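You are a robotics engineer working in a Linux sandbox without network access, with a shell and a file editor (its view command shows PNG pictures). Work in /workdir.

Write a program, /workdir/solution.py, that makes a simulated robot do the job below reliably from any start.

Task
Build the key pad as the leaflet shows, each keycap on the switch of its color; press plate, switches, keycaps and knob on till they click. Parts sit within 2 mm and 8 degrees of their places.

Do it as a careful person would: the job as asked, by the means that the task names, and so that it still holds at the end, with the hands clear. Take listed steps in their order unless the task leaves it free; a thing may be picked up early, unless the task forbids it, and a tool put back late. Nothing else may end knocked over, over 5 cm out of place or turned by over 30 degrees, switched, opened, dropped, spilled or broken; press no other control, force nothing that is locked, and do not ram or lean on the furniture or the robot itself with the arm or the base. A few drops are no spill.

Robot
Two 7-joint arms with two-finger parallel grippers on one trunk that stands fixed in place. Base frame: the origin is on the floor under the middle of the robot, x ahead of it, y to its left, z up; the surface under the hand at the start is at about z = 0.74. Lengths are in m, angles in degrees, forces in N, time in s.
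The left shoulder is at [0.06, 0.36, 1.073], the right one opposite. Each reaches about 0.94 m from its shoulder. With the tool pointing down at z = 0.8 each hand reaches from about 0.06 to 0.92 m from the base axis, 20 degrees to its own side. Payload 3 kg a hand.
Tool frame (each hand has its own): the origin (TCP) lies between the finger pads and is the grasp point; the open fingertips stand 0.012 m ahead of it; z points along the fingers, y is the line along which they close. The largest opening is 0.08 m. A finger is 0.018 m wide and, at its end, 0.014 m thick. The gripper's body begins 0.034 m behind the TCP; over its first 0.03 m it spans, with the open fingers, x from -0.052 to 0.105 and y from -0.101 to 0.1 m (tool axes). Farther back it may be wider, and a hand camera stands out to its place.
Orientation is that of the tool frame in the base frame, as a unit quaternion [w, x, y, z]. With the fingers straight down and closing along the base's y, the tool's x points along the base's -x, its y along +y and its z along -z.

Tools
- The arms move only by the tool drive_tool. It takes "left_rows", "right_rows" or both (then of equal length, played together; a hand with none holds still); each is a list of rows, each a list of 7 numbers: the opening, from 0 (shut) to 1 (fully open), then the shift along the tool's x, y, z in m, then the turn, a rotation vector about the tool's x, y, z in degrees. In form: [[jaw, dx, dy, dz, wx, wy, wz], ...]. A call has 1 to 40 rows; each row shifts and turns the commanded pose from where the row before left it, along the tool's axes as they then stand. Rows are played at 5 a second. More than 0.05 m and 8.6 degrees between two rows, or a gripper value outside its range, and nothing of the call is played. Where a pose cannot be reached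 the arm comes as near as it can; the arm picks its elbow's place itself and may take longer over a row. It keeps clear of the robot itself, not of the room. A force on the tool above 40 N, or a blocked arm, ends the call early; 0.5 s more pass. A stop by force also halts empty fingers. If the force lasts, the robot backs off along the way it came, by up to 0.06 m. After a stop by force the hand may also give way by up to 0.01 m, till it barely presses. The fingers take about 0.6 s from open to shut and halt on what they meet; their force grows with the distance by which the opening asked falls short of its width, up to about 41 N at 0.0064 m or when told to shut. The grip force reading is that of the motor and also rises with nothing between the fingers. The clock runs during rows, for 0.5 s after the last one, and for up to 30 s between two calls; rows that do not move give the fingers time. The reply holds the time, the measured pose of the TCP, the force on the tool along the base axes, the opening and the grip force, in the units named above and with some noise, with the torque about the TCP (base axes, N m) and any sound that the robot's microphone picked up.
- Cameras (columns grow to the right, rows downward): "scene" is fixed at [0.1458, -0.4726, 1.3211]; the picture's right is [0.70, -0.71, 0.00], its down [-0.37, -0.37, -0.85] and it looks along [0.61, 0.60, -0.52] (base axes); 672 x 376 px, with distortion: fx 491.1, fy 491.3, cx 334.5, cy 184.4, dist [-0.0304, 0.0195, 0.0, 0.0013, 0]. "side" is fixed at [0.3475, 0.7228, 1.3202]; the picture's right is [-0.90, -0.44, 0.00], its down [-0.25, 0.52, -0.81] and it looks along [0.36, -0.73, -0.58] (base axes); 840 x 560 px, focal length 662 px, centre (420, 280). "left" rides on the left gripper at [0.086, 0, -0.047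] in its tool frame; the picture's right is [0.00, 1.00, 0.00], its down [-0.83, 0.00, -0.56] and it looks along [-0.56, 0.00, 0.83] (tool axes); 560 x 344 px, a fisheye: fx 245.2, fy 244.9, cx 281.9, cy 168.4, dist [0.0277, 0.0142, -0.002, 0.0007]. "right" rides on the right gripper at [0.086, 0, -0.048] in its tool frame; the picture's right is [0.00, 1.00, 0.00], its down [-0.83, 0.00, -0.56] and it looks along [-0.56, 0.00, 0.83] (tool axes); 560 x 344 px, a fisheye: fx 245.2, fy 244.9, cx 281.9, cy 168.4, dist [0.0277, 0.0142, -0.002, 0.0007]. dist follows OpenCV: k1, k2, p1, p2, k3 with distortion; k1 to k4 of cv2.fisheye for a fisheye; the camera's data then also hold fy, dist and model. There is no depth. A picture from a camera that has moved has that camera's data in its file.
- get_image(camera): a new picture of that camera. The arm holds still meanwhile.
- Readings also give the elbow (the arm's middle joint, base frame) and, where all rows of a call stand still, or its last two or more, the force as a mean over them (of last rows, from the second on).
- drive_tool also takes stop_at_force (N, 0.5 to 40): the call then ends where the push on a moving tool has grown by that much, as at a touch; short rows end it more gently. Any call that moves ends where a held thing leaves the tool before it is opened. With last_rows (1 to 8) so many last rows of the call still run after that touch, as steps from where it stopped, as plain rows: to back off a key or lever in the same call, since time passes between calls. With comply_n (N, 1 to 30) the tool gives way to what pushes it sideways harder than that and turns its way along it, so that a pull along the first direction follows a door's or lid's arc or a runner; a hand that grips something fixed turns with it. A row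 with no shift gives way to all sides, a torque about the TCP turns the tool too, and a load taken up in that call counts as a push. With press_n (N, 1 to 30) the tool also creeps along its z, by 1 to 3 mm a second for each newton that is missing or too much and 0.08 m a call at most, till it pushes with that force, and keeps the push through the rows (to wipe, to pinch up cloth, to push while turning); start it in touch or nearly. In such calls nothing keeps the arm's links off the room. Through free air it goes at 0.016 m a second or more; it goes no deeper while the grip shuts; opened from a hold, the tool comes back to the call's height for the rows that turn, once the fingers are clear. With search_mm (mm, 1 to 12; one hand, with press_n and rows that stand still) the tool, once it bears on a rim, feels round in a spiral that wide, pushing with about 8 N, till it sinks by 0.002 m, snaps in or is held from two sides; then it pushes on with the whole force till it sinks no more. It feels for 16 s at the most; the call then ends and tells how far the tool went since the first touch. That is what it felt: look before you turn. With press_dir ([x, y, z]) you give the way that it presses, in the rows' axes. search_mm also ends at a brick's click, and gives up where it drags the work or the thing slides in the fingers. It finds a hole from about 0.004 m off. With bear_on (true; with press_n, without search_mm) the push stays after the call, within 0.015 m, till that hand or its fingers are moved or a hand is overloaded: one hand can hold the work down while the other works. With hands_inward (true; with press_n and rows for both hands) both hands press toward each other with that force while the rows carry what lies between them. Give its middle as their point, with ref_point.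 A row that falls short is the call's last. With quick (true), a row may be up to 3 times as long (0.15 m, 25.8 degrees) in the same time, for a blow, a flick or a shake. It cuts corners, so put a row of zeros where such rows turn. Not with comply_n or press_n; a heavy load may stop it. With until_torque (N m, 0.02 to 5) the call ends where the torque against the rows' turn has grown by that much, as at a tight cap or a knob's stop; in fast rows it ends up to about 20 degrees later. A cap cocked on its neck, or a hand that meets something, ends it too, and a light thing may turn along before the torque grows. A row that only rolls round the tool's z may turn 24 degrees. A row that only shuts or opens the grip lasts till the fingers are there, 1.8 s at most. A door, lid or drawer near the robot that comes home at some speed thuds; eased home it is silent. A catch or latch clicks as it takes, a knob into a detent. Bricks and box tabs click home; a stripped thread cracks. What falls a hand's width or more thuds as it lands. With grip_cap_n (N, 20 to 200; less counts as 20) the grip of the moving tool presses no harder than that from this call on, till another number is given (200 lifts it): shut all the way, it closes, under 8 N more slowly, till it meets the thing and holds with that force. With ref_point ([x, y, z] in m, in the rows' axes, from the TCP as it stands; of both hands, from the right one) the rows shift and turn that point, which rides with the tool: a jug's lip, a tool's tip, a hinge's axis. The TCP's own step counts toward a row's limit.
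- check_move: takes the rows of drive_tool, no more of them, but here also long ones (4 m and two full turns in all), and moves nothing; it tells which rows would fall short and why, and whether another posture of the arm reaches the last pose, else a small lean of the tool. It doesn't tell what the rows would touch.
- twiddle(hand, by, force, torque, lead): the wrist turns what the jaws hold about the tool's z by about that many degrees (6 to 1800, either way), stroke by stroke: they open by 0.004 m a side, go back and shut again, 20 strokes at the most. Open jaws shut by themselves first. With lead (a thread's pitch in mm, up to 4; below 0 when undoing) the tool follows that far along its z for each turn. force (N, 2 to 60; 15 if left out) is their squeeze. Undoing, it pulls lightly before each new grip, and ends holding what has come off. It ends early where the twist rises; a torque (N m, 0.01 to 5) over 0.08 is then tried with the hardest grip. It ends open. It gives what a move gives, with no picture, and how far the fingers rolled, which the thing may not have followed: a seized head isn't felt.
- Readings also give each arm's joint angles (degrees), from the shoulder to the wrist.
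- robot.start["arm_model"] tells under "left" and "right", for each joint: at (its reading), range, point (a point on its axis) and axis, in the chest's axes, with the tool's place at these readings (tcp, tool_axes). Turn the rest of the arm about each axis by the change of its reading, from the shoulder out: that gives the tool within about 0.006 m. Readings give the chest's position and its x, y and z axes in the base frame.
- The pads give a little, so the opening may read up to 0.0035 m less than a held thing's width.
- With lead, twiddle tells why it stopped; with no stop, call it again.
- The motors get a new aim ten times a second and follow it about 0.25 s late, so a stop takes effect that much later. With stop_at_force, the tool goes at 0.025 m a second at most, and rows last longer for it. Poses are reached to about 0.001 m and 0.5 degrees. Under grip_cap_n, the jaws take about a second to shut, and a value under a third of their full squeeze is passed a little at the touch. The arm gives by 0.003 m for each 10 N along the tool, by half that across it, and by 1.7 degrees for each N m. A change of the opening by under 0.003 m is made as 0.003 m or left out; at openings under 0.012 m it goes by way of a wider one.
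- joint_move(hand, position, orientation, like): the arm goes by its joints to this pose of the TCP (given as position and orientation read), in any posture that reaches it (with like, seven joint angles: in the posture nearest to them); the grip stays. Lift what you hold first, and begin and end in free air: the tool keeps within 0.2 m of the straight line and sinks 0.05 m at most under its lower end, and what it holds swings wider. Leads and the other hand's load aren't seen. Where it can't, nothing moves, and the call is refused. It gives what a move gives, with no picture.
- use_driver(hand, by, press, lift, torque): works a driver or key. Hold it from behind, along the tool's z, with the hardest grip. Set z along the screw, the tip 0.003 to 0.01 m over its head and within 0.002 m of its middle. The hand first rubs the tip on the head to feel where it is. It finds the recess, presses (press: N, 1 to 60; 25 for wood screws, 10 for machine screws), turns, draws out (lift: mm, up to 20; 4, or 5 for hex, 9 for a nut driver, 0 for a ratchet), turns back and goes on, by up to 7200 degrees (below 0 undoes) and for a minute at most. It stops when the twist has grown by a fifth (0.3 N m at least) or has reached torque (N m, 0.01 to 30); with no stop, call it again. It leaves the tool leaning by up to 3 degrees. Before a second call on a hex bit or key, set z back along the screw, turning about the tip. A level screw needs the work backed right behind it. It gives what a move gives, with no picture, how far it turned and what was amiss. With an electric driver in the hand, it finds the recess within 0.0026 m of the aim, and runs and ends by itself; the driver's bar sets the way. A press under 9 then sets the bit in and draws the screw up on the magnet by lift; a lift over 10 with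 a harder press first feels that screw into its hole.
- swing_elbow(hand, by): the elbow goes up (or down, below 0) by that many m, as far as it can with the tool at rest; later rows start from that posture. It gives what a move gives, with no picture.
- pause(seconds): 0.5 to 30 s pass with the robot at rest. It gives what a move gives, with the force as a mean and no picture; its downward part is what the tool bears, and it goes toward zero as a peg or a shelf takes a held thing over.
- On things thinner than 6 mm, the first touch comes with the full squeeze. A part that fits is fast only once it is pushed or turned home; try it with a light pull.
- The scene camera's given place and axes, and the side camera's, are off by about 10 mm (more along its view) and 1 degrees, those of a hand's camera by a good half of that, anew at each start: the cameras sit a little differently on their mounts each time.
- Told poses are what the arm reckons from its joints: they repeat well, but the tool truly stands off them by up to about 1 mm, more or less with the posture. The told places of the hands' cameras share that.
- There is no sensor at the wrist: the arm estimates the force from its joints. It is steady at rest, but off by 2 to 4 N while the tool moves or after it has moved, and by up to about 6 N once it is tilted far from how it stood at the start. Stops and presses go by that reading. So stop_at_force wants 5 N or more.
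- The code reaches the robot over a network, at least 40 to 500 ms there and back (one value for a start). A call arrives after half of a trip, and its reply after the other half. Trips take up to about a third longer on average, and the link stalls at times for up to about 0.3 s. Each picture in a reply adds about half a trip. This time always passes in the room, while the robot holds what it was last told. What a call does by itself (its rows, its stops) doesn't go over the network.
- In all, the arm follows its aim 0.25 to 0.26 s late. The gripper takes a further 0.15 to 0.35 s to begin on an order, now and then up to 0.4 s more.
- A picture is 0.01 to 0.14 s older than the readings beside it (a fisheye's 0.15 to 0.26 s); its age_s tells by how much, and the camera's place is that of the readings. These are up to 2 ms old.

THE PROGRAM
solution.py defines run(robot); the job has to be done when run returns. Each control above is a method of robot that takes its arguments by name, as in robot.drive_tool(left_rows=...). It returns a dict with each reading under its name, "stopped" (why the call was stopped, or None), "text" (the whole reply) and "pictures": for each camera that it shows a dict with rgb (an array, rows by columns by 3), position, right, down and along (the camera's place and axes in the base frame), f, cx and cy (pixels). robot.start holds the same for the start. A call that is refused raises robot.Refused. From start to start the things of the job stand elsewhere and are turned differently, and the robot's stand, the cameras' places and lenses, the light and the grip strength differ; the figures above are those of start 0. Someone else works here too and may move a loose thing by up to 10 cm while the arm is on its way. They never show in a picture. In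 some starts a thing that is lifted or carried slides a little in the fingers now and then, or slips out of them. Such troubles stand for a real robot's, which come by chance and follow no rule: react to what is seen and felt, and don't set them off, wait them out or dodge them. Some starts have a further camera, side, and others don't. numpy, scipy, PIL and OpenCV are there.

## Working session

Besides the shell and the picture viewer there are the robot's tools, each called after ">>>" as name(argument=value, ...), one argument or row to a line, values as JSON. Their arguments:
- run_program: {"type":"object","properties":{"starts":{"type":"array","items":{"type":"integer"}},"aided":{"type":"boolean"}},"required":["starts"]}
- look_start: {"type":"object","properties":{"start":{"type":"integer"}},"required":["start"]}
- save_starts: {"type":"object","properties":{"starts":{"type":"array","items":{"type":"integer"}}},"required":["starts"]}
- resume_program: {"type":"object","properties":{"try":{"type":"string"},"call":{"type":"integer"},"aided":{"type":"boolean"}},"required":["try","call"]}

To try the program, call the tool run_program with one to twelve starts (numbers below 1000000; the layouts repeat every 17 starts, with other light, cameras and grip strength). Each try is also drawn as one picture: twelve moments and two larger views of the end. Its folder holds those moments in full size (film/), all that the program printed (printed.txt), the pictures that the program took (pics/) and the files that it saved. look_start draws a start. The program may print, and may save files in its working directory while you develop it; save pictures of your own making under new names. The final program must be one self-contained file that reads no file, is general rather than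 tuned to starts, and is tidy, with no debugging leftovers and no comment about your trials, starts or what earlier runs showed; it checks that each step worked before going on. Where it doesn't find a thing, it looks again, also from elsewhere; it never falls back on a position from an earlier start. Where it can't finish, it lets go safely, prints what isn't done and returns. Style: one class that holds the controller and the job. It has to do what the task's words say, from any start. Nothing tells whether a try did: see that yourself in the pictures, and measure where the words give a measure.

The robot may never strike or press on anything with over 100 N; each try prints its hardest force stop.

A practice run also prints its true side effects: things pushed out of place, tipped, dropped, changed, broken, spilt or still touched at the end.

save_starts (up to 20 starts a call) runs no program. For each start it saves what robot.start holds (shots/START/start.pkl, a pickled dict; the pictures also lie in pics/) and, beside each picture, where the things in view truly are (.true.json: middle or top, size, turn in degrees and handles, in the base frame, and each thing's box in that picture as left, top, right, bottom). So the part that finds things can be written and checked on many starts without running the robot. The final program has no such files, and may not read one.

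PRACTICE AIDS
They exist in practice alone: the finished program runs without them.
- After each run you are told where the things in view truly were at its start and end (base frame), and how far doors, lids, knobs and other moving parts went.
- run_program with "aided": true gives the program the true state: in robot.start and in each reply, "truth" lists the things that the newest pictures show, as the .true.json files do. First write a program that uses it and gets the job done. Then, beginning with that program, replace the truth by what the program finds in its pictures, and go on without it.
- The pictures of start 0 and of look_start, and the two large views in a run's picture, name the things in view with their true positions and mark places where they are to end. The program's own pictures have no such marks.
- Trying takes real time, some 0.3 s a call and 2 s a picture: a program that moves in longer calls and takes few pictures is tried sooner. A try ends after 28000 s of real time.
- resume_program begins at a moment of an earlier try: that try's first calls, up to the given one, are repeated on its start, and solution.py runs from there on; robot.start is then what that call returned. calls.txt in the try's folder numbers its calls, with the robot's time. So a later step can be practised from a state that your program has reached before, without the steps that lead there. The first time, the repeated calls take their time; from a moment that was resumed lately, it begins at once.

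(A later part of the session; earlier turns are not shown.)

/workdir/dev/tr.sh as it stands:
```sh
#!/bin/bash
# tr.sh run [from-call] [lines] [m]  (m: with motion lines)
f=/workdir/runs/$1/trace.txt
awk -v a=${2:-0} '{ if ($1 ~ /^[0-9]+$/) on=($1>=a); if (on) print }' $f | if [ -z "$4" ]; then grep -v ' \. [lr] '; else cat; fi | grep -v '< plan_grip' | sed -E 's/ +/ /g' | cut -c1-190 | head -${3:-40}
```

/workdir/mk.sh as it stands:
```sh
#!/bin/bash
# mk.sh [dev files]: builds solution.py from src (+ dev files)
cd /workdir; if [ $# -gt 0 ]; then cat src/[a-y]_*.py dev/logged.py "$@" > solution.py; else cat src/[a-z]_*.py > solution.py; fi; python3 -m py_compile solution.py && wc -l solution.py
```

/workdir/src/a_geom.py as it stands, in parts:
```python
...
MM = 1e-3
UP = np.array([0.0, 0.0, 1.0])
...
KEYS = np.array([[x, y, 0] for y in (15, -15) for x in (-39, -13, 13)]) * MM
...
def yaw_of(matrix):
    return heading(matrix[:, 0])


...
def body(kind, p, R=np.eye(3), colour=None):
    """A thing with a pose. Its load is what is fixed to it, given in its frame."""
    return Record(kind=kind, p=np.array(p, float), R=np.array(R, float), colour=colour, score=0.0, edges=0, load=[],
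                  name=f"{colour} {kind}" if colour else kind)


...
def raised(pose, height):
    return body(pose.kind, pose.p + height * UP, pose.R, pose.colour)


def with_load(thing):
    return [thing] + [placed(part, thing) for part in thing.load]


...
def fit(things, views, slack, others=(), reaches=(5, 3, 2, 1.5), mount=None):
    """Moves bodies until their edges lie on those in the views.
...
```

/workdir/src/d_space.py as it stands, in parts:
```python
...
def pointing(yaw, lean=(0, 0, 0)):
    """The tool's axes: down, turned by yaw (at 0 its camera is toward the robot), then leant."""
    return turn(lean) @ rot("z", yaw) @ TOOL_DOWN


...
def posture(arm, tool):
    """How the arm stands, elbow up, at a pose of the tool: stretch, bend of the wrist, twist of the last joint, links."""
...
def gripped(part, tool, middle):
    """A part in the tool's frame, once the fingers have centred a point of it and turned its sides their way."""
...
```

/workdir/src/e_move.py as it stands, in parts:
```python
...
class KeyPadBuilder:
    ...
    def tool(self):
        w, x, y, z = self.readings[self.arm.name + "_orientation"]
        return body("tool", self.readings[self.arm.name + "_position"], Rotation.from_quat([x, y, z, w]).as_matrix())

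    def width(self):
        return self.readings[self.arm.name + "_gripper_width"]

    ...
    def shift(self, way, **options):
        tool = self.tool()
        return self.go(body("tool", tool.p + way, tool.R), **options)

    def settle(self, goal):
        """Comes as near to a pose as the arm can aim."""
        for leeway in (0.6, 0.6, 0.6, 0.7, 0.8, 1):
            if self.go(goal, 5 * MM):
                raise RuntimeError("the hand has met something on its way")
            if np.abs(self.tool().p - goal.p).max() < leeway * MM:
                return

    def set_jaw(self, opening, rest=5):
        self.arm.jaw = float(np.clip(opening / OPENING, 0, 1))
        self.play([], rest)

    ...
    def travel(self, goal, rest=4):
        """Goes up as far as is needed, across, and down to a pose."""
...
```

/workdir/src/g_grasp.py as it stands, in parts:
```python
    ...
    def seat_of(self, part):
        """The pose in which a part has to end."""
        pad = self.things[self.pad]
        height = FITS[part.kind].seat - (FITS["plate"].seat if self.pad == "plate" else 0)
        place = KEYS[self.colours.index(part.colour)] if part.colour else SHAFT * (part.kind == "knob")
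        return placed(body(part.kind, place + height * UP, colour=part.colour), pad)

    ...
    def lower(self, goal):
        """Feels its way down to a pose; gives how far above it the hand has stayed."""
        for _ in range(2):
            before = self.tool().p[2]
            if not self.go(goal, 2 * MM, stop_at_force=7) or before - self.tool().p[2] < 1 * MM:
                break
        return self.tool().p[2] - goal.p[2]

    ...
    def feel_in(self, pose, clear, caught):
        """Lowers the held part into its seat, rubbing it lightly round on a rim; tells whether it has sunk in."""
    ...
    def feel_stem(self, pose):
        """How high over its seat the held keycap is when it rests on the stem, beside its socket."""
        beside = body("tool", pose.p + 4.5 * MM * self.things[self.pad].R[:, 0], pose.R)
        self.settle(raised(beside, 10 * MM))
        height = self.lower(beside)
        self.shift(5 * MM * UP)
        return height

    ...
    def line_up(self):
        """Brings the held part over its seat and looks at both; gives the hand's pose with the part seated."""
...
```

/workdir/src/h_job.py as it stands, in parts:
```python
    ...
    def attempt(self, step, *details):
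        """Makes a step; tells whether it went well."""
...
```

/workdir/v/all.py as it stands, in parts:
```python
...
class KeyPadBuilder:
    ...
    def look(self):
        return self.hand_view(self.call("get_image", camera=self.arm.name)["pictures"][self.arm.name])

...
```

```bash
cd /workdir && dev/tr.sh 057_start17 18 75 m | cut -c1-150
```

```text
 19 4 1535 . l 0 [684.9 131.6 787.5] F [0.3 3. 1.5] w18.8 
 21 5 1538 . l 5 [684.8 131.8 815.5] F [ 1. 1.4 -1.7] w18.5 
 23 6 1540 . l 3 [685.7 130.7 801.7] F [-0.2 2.2 0. ] w18.5 
 24 6 1541 . l 1 [685.9 130.8 799.8] F [ 1. 1.6 -1.5] w18.5 
 25 6 1542 . l 1 [686. 130.8 800.7] F [ 1. 1.1 -1.3] w18.5 
 26 6 1545 . l 7 [685.9 130.6 789.9] F [1.7 1.3 0.2] w18.8 
 27 6 1548 . l 0 [686. 131.1 790. ] F [1.5 0.9 1.3] w16.2 
 28 6 1550 . l 5 [686.1 130.3 813.2] F [ 0.2 1.5 -2.7] w16.2 
 29 6 1551 . l 0 [686.1 130.3 813.2] F [ 0.2 1.5 -2.8] w16.0 
 29 6 1551 > line_up []
 30 6 1553 . l 2 [684. 131.6 820. ] F [ 0.1 1.1 -2.3] w16.0 
 31 7 1553 < check_hold [<green keycap [ 2.9 0.21 16.16] y0.4 t176.3 s0.00>, 0.6207] <green keycap [-0.23 -0. 14.3 ] y-0.0 t180.0 s0.00> true [ 0.75 0
 31 7 1553 < track plate True <plate [657.91 97.27 764.94] y-153.4 t0.3 s0.86> (0.1s)
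 31 7 1553 < line_up <tool [684.62 130.73 785.38] y-153.4 t168.1 s0.00> (0.2s)
 32 7 1556 . l 6 [681.1 128.1 795.3] F [-0.5 1.6 0.1] w16.0 
 33 7 1557 . l 1 [681.4 128.9 794.9] F [-0.5 -0.6 -1. ] w16.0 
 34 7 1558 . l 1 [680.1 128.5 795.3] F [ 0.6 -0.7 0.4] w16.0 
 35 7 1560 . l 6 [681.2 128.7 793.3] F [-0.1 0.4 -0.1] w16.0 stopped in row 5 (left hand): the force on the tool changed 
 36 7 1561 . l 5 [680.7 129.1 793.3] F [-0.1 -0.2 0.3] w16.0 stopped in row 4 (left hand): the force on the tool changed 
 37 7 1563 . l 1 [680.5 129. 798.1] F [ 1.3 2.5 -1.5] w16.0 
 37 7 1563 > feel_in [<tool [684.62 130.73 785.38] y-153.4 t168.1 s0.00>, 0.0109, 0.006404]
 38 7 1564 . l 1 [684.1 131.1 796.1] F [ 0.1 0.8 -0.7] w16.0 
 39 7 1566 . l 4 [685.1 131.1 791.6] F [-1. 3.3 4.3] w16.0 stopped in row 6 (left hand): the force on the tool changed 
 39 7 1566 < feel_in True (0.0s)
 40 7 1567 . l 1 [685. 131.1 791.7] F [-0.8 2.2 0.8] w16.0 
 42 8 1570 . l 0 [685.1 131.2 791.7] F [-0.7 2. 0.5] w17.9 
 44 9 1572 . l 5 [684.7 131.2 819.8] F [ 0.5 0.7 -0.9] w17.9 
 46 10 1574 . l 4 [685.6 131.1 804.6] F [ 1. 1.2 -0.5] w17.9 
 47 10 1577 . l 7 [685.8 130.8 792.7] F [-0.2 2.6 1.3] w17.9 
 48 10 1579 . l 0 [685.7 131.3 793.1] F [-0.4 4.2 1.3] w14.3 
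 49 10 1581 . l 5 [685.3 131.3 816.4] F [-0.2 0.2 -2.5] w14.0 
 50 10 1582 . l 0 [685.4 131.3 816.4] F [-0.3 0.1 -2.6] w0.0 
 50 10 1582 > take [green keycap]
 50 10 1582 > inspect [green keycap, -63.33]
 51 10 1587 . l 16 [668.3 63.1 857.6] F [-0.3 2.1 -3. ] w36.1 
 52 10 1588 . l 2 [667.8 62.6 827.1] F [-1.1 1.6 -0.8] w36.1 
 54 11 1591 . l 4 [732.1 123.7 827.6] F [-0.1 2.5 -0.8] w36.1 
 55 12 1591 < track left tray False <tray [686.56 316.78 742.6 ] y165.1 t0.1 s0.95> (0.0s)
 55 12 1591 < match left tray None (0.0s)
 55 12 1591 < track left tray False <tray [686.56 316.78 742.6 ] y165.1 t0.1 s0.95> (0.0s)
 55 12 1591 < scan 
 <green keycap [686.75 126.84 772.65] y26.5 t0.0 s0.94> true [-0.75 0.16 0.35] t0 (6.3s)
 55 12 1591 < inspect (6.4s)
 55 12 1591 < track plate True <plate [658.39 96.26 764.74] y-153.6 t0.1 s0.81> (0.2s)
 55 12 1591 < is_seated green keycap True (0.2s)
 55 12 1591 > finish [green keycap]
 55 12 1591 > press [<green keycap [686.75 126.84 772.65] y26.5 t0.0 s0.94>]
 56 12 1601 . l 15 [686.9 126.9 843.5] F [ 1.1 2.4 -1.1] w0.0 
 57 12 1603 . l 2 [686.6 126.6 813.4] F [ 0. 1.1 -1.1] w0.0 
 58 12 1605 . l 4 [686.6 126.4 797.7] F [-0.4 0.1 -0.7] w0.0 
 59 12 1606 . l 1 [686.1 127.6 797.9] F [-1.7 -0.7 -0.4] w0.0 
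 60 12 1608 . l 2 [687.3 127. 795. ] F [-0.7 1.1 -0.4] w0.0 
 60 12 1608 > push [<tool [686.68 127.02 793.51] y-153.6 t180.0 s0.00>, 2]
 61 12 1609 . l 0 [687.3 127. 795. ] F [-0.7 1.2 -0.2] w0.0 
 62 12 1610 . l 1 [687.6 126.9 794.9] F [-1.5 1.5 2.8] w0.0 
 63 12 1612 . l 1 [687.7 126.8 794.5] F [-3.7 2.4 6.9] w0.0 
 64 12 1613 . l 1 [687.6 126.8 794.4] F [-2.6 3.1 9.9] w0.0 
 65 12 1614 . l 1 [687.7 126.8 793.6] F [-3.2 3.6 12.4] w0.0 ['heard: snap'] 
 66 12 1616 . l 2 [687.5 126.8 793.8] F [ 0.5 0.9 -0.4] w0.0 
 66 12 1616 < push True (0.0s)
 67 12 1618 . l 5 [687.5 127. 821.5] F [ 0.4 2.6 -1.4] w0.0 
 67 12 1618 < press True (0.1s)
 67 12 1618 > hunt [green keycap]
 68 12 1622 . l 17 [ 560.7 520.1 1110.6] F [-0.1 1.1 -1.1] w0.0 
 69 12 1623 . l 2 [ 559.7 519.6 1080.2] F [-0.5 1.5 -1.3] w0.0 
 70 12 1627 . r 14 [ 700.2 -146.9 869.7] F [ 1.1 1.3 -0.3] w27.7 
 72 13 1630 . r 4 [655.3 -57.5 869.8] F [ 0.5 0.7 -0.5] w27.7 
 74 14 1634 . r 15 [ 697.6 -108.8 900. ] F [-0.1 0.4 0.5] w27.7 
 75 14 1634 * swing_elbow right [ 2. 37. 24. 94. -18. 53. -85.] -> [ 12. 35. 11. 94. -8. 52. -90.] [0. 0.5 0.1]
 76 14 1637 . r 2 [ 698.4 -108.2 869.9] F [ 1.1 0.2 -0.3] w27.7 
 77 15 1637 < track right tray True <tray [691.03 -95.12 738.64] y-0.1 t0.1 s1.00> (0.0s)
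 77 15 1637 < scan 
 <orange keycap [ 647.83 -165.88 742.9 ] y13.8 t0.0 s1.00> true [ 0.17 -0.12 1.1 ] t0
 <purple keycap [ 722.83 -124.09 742.77] y54.8 t0.0 s1.00> true [0.17 0.09 1.23] t0
 <knob [ 616.41 -125.57 742.06] y32.3 t0.0 s0.63> true [ 0.59 -0.43 1.94] t0 (7.6s)
```

```bash
cd /workdir && cat > dev/x43.py <<'E'
def script(s):
    global ROLL
    s.cap=520;s.pops=0;s.clicks=sum(p.kind not in('base','board') for p in with_load(s.things['plate']));name=s.arm.held.name
    s.ways_in=lambda part:[(1,ROLL)]
    def pad():
        v=s.look();t=copy(s.things['plate']);fit([t],[v],(3,3,.01,.01,.01,2),[],(12,8,5,3,2,1.5));return t
    for ROLL,lift,play in ((12,1,2),(12,2,2),(15,1,2),(15,2,2),(12,0,2),(15,0,2),(18,0,2),(12,3,2),(9,2,2),(12,2,2),(15,1,2),(18,1,2),(9,0,3.4)):
        held=s.arm.held
        pose=s.line_up();h=s.feel_stem(pose);ok=s.feel_in(pose,h+3*MM,h-1.5*MM);z=s.tool().p[2]
        s.shift(lift*MM*UP);a=pad();at=s.tool();w=s.width();s.arm.held=None
        s.set_jaw(w+play*MM,4);b=pad();w2=s.width();t1=s.truth[name]['tilt']
        s.shift(28*MM*UP,step=7*MM);c=pad();T=s.truth[name];s.things['plate']=c;seat=s.seat_of(held)
        k=lambda u:((u.p+u.R@KEYS[3]-a.p-a.R@KEYS[3])@a.R*1e3)[:2].round(1)
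        print(ROLL,lift,play,ok,'ref %.1f drop %.1f up %.1f w %.1f>%.1f'%(h*1e3,(h-z+pose.p[2])*1e3,(at.p[2]-z)*1e3,w*1e3,w2*1e3),'kick',k(b),k(c),'tilt',t1,T['tilt'],T['foot_top_z'][0],s.pops)
        s.things[name]=raised(seat,MM)
        if T['tilt']<10 and T['foot_top_z'][0]>.77:
            gs=[body('tool',seat.p+(1+14.4)*MM*UP,pointing(yaw_of(seat.R)+q)) for q in (90,270)]
            g=min(gs,key=lambda g:abs(posture(s.arm,g).twist-s.arm.twist.mean()))
            s.arm.jaw=19.4/80;s.travel(raised(g,.03));s.settle(raised(g,.012));s.lower(g);s.set_jaw(13.5*MM,6);t=s.tool();s.shift(24*MM*UP,step=6*MM);s.set_jaw(0,3)
            if s.width()>.015: s.arm.held=gripped(s.things.pop(name),t,3.5*MM*UP);continue
            return
        for n in range(10):
            if name not in s.todo: return
            if s.arm.held and s.arm.held.chances and s.arm.held.name==name: break
            s.attempt(s.advance,name)
        else: return
E
python3 dev/mkres.py 049_start17 c710 dev/x43.py
```

```text
1971 solution.py
call 710 t 1506.9 line_up
```

>>> resume_program(
  try="049_start17",
  call=710,
  aided=true,
)

```text
start 17: the program ran to its end; ended at 1714 s after 114 calls; force stops 0; side effects: none; picture: runs/058_start17/film.png
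truly, at the start (base frame, m): pad base middle [0.651, 0.103, 0.754], turned -152.0 degrees; pad circuit board middle [0.734, 0.304, 0.768], turned -105.0 degrees; switch plate middle [0.643, 0.329, 0.757], turned -105.0 degrees; red switch middle [0.648, -0.072, 0.752], turned 47.0 degrees; yellow switch middle [0.737, -0.028, 0.752], turned -27.0 degrees; blue switch middle [0.882, -0.189, 0.748], turned 142.0 degrees; green switch middle [0.65, -0.033, 0.752], turned -176.0 degrees; orange switch middle [0.684, -0.037, 0.752], turned -94.0 degrees; purple switch middle [0.574, -0.118, 0.748], turned -18.0 degrees; red keycap middle [0.76, -0.09, 0.749], turned 170.0 degrees; yellow keycap middle [0.762, -0.125, 0.749], turned -90.0 degrees; blue keycap middle [0.736, -0.167, 0.749], turned 76.0 degrees; green keycap middle [0.662, -0.123, 0.749], turned -113.0 degrees; orange keycap middle [0.647, -0.166, 0.749], turned 104.0 degrees; purple keycap middle [0.722, -0.124, 0.749], turned -35.0 degrees; volume knob middle [0.616, -0.126, 0.752], turned -19.0 degrees
truly, at the end (base frame, m): pad base middle [0.658, 0.098, 0.754], turned -153.0 degrees; pad circuit board middle [0.657, 0.098, 0.77], turned -153.0 degrees; switch plate middle [0.658, 0.098, 0.763], turned -153.0 degrees; red switch middle [0.699, 0.102, 0.768], turned -63.0 degrees; yellow switch middle [0.676, 0.091, 0.768], turned -153.0 degrees; blue switch middle [0.653, 0.079, 0.768], turned 26.0 degrees; green switch middle [0.686, 0.129, 0.768], turned 27.0 degrees; orange switch middle [0.663, 0.117, 0.768], turned -153.0 degrees; purple switch middle [0.639, 0.106, 0.768], turned -64.0 degrees; red keycap middle [0.699, 0.102, 0.776], turned 117.0 degrees; yellow keycap middle [0.676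, 0.091, 0.776], turned -153.0 degrees; blue keycap middle [0.653, 0.079, 0.776], turned 26.0 degrees; green keycap middle [0.674, 0.121, 0.774], turned -63.0 degrees; orange keycap middle [0.648, -0.166, 0.749], turned 104.0 degrees; purple keycap middle [0.723, -0.124, 0.749], turned -35.0 degrees; volume knob middle [0.617, -0.126, 0.752], turned -19.0 degrees
12 1 2 True ref 4.1 drop 1.9 up 0.4 w 16.8>19.3 kick [-1.  2.] [-0.9  2. ] tilt 0 0 0.773 0
12 2 2 True ref 3.7 drop 2.5 up 1.2 w 16.8>19.3 kick [0.2 0.1] [0.1 0. ] tilt 40 42 0.765 0
15 1 2 True ref 4.5 drop 1.5 up 0.3 w 16.8>18.8 kick [-0.   0.1] [-0.1  0.3] tilt 0 0 0.773 0
Traceback (most recent call last):
  File "solution.py", line 1877, in play
    try: return super().play(poses,rest,**kw)
                ~~~~~~~~~~~~^^^^^^^^^^^^^^^^^
  File "solution.py", line 936, in play
    self.note_loss()
    ~~~~~~~~~~~~~~^^
  File "solution.py", line 947, in note_loss
    raise RuntimeError(f"the {part.name} has slipped out of the fingers")
RuntimeError: the green keycap has slipped out of the fingers
calls 114 todo ['green keycap', 'orange keycap']
```

```bash
cd /workdir && cat dev/x30.py; cat runs/038_start12/printed.txt runs/038_start2/printed.txt runs/038_start0/printed.txt | cut -c1-200 | head -50; grep -n 'feel_in\|snap' runs/058_start17/trace.txt | cut -c1-140
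```

```text
class X(Logged):
    roll=None
    def roll_for(s,part):
        if s.roll is None or part.kind!='keycap': return super().roll_for(part)
        return s.roll*np.sign(-KEYS[s.colours.index(part.colour)][1])
    done=()
    def insert(s):
        held=s.arm.held
        if held.kind=='keycap' and held.name not in s.done:
            s.done+=(held.name,)
            s.line_up()
            for roll in ((6,9,12,16) if held.colour=='red' else (6,9,12,16,20)):
                s.roll=roll;pose=s.aim();pad=s.things['plate'];out=pad.R[:,1]*np.sign(KEYS[s.colours.index(held.colour)][1]);row=[]
                s.travel(raised(pose,20*MM))
                for dy in (-2,-1,0,1,2):
                    q=body('tool',pose.p+out*dy*MM,pose.R)
                    s.settle(raised(q,8*MM))
                    s.lower(raised(q,0*MM))
                    s.look();T=s.truth[held.name];S=s.truth[held.colour+' switch']
                    d=(np.array(T['centre'])-S['centre'])*1e3;t=s.tool().p
                    row.append('[%.1f|%.1f,%.1f h%.1f c%.1f t%d]'%((t-pose.p)@out*1e3,d@out-4.95*np.sin(np.radians(T['tilt'])),d@pad.R[:,0],(t-pose.p)[2]*1e3,d[2],T['tilt']))
                    s.shift(7*MM*UP)
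                print(held.colour,roll,' '.join(row))
            s.roll=None;s.shift(20*MM*UP)
            if held.colour=='green': raise KeyError('repeats')
        super().insert()
def run(robot):
    s=X(robot)
    try:
        s.survey();s.prepare();s.read_leaflet();s.orient()
        s.todo=['board','plate','red switch','green switch','red keycap','green keycap']
        for name in list(s.todo):
            for _ in range(12):
                s.attempt(s.advance,name)
                if name not in s.todo: break
            else: break
    except KeyError: pass
    except Exception: traceback.print_exc(limit=-3)
    finally: s.save();print('calls',s.robot.n,'t',s.readings['t'],s.todo[:1])
398 red 6 [-2.5|-2.7,0.6 h5.3 c12.0 t6] [-0.9|-0.6,0.0 h2.7 c10.0 t6] [0.3|-0.6,0.0 h2.5 c10.0 t6] [0.3|-0.6,0.0 h2.6 c10.0 t6] [1.7|0.4,0.2 h2.7 c10.0 t6]
red 9 [-2.0|-3.8,-0.6 h5.6 c13.0 t9] [-0.8|-2.0,0.8 h5.6 c13.0 t9] [0.9|-0.8,0.0 h3.6 c11.0 t9] [1.3|-0.8,0.0 h3.6 c11.0 t9] [2.4|-0.8,0.0 h3.0 c10.0 t9]
red 12 [-1.3|-4.2,0.4 h6.0 c13.0 t12] [-1.3|-4.0,-0.6 h5.9 c13.0 t12] [-0.1|-3.0,-0.4 h5.5 c13.0 t12] [2.0|-0.9,-1.0 h3.6 c11.0 t12] [2.2|0.1,-0.7 h3.3 c11.0 t12]
red 16 [-1.1|-3.4,-0.4 h6.1 c13.0 t16] [0.3|-2.4,-0.2 h5.8 c13.0 t16] [0.5|-2.4,-0.2 h5.9 c13.0 t16] [1.7|-0.3,0.2 h4.5 c11.0 t15] [1.7|-0.3,0.2 h4.3 c11.0 t15]
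calls 574 t 1009.1 ['green keycap']
121 fingers have not taken hold of the red switch.
497 red 6 [-1.6|-2.3,1.0 h4.0 c12.0 t6] [0.0|-0.6,-0.0 h1.9 c10.0 t6] [0.4|-0.6,-0.0 h1.6 c10.0 t6] [1.3|-0.6,-0.0 h1.9 c10.0 t6] [2.2|-0.1,0.9 h2.1 c10.0 t6]
red 9 [-1.3|-3.4,1.5 h4.7 c13.0 t9] [-0.4|-2.6,1.0 h4.5 c13.0 t9] [0.1|-2.6,1.0 h4.3 c13.0 t9] [1.7|0.5,0.4 h2.4 c11.0 t9] [1.8|0.5,0.4 h2.0 c10.0 t9]
red 12 [-2.1|-3.3,0.1 h4.8 c13.0 t12] [-0.2|-1.5,1.4 h4.5 c13.0 t12] [1.5|0.3,0.4 h2.7 c11.0 t12] [1.8|0.3,0.4 h2.5 c11.0 t12] [1.8|0.3,0.4 h2.3 c11.0 t12]
red 16 [-1.9|-3.7,0.1 h5.2 c13.0 t16] [-0.0|-1.8,1.4 h4.7 c13.0 t16] [-0.2|-2.3,0.5 h4.9 c13.0 t16] [1.5|-1.4,-0.0 h3.4 c11.0 t16] [2.6|-0.9,0.9 h3.4 c11.0 t16]
calls 656 t 1516.4 ['green keycap']
217 red keycap is not where it was.
303 red 6 [0.1|0.3,0.4 h1.9 c10.0 t7] [-0.2|-0.6,-0.0 h1.5 c10.0 t7] [-0.1|-0.6,-0.0 h1.5 c10.0 t7] [1.2|-0.6,-0.0 h1.5 c10.0 t7] [2.7|-0.2,-0.9 h1.4 c10.0 t7]
red keycap has slipped out of the fingers.
calls 486 t 870.1 ['green keycap']
12:  10    3  1519 > feel_in [<tool [682.77 132.   785.49] y-152.8 t168.1 s0.00>, 0.007094, 0.002594]
21:  18    3  1532 < feel_in  True  (0.0s)
42:  38    7  1569 > feel_in [<tool [684.53 131.14 786.23] y-153.6 t168.1 s0.00>, 0.006653, 0.002153]
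50:  45    7  1580 < feel_in  True  (0.0s)
124:  93   17  1678 > feel_in [<tool [684.69 131.83 785.18] y-153.6 t165.0 s0.00>, 0.0075, 0.003]
130:  98   17  1687 < feel_in  True  (0.0s)
```

```bash
cd /workdir && dev/tr.sh 058_start17 28 24 m | cut -c1-150; ls runs/058_start17/pics | head -30
```

```text
 28 6 1548 . l 1 [685.6 128.5 799.3] F [-0.4 0.7 -1.8] w18.8 
 29 6 1550 . l 7 [686.1 128.2 787.7] F [-1.3 0.6 -0.6] w18.8 
 30 6 1552 . l 0 [686.1 128.2 787.7] F [-1.4 0.5 -0.6] w17.1 
 31 6 1554 . l 5 [685.8 128.2 811.5] F [ 0.9 1.6 -2.3] w17.1 
 32 6 1556 . l 0 [685.8 128.2 811.5] F [ 1. 1.5 -2.1] w16.8 
 32 6 1556 > line_up []
 33 6 1560 . l 18 [684.6 131.1 851.6] F [-0.4 1.3 -1.3] w16.8 
 34 6 1562 . l 4 [683.9 131.2 821.3] F [ 0.8 1.4 -1. ] w16.8 
 35 7 1562 < check_hold [<green keycap [ 1. -0.24 15.31] y-91.1 t178.8 s0.00>, 0.725] <green keycap [ 0.21 -0. 15.2 ] y-90.0 t180.0 s0.00> true [ 0.82
 35 7 1562 < track plate True <plate [657.4 97.42 764.89] y-153.6 t0.2 s0.86> (0.1s)
 35 7 1562 < line_up <tool [684.53 131.14 786.23] y-153.6 t168.1 s0.00> (0.2s)
 36 7 1565 . l 6 [680.8 129.6 796.3] F [0.9 1.6 0.4] w16.8 
 37 7 1567 . l 6 [681.6 129.5 789.9] F [0.6 1.6 6.2] w16.8 
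 38 7 1569 . l 1 [681.5 129.2 791.3] F [0.8 2.2 0.1] w16.8 
 38 7 1569 > feel_in [<tool [684.53 131.14 786.23] y-153.6 t168.1 s0.00>, 0.006653, 0.002153]
 39 7 1570 . l 1 [683.7 131.3 793.2] F [-0.1 2.8 -0.6] w16.8 
 40 7 1571 . l 1 [684.8 130.9 793.5] F [-1. 1.9 -0.7] w16.8 
 41 7 1572 . l 1 [684.7 130.9 792.5] F [ 0.2 0.9 -1.7] w16.8 
 42 7 1574 . l 4 [685.3 131.6 788.9] F [1. 2.3 0.4] w16.8 stopped in row 5 (left hand): the force on the tool changed 
 43 7 1577 . l 11 [685.4 131.8 788.7] F [-0.5 1.6 2.7] w16.8 
 44 7 1579 . l 2 [685.7 131.7 787.2] F [-1.6 1.3 6.3] w16.8 
 45 7 1580 . l 1 [685.6 131.7 787.4] F [0. 0.1 2.8] w16.8 
 45 7 1580 < feel_in True (0.0s)
 46 7 1581 . l 1 [685.5 131.4 788.6] F [0.6 0.6 0.8] w16.8 
773_left.json
773_left.png
774_left.json
774_left.png
775_right.json
775_right.png
777_left.json
777_left.png
793_left.json
793_left.png
795_left.json
795_left.png
797_left.json
797_left.png
808_left.json
808_left.png
820_left.json
820_left.png
822_left.json
822_left.png
824_left.json
824_left.png
828_left.json
828_left.png
830_left.json
830_left.png
832_left.json
832_left.png
849_left.json
849_left.png
```

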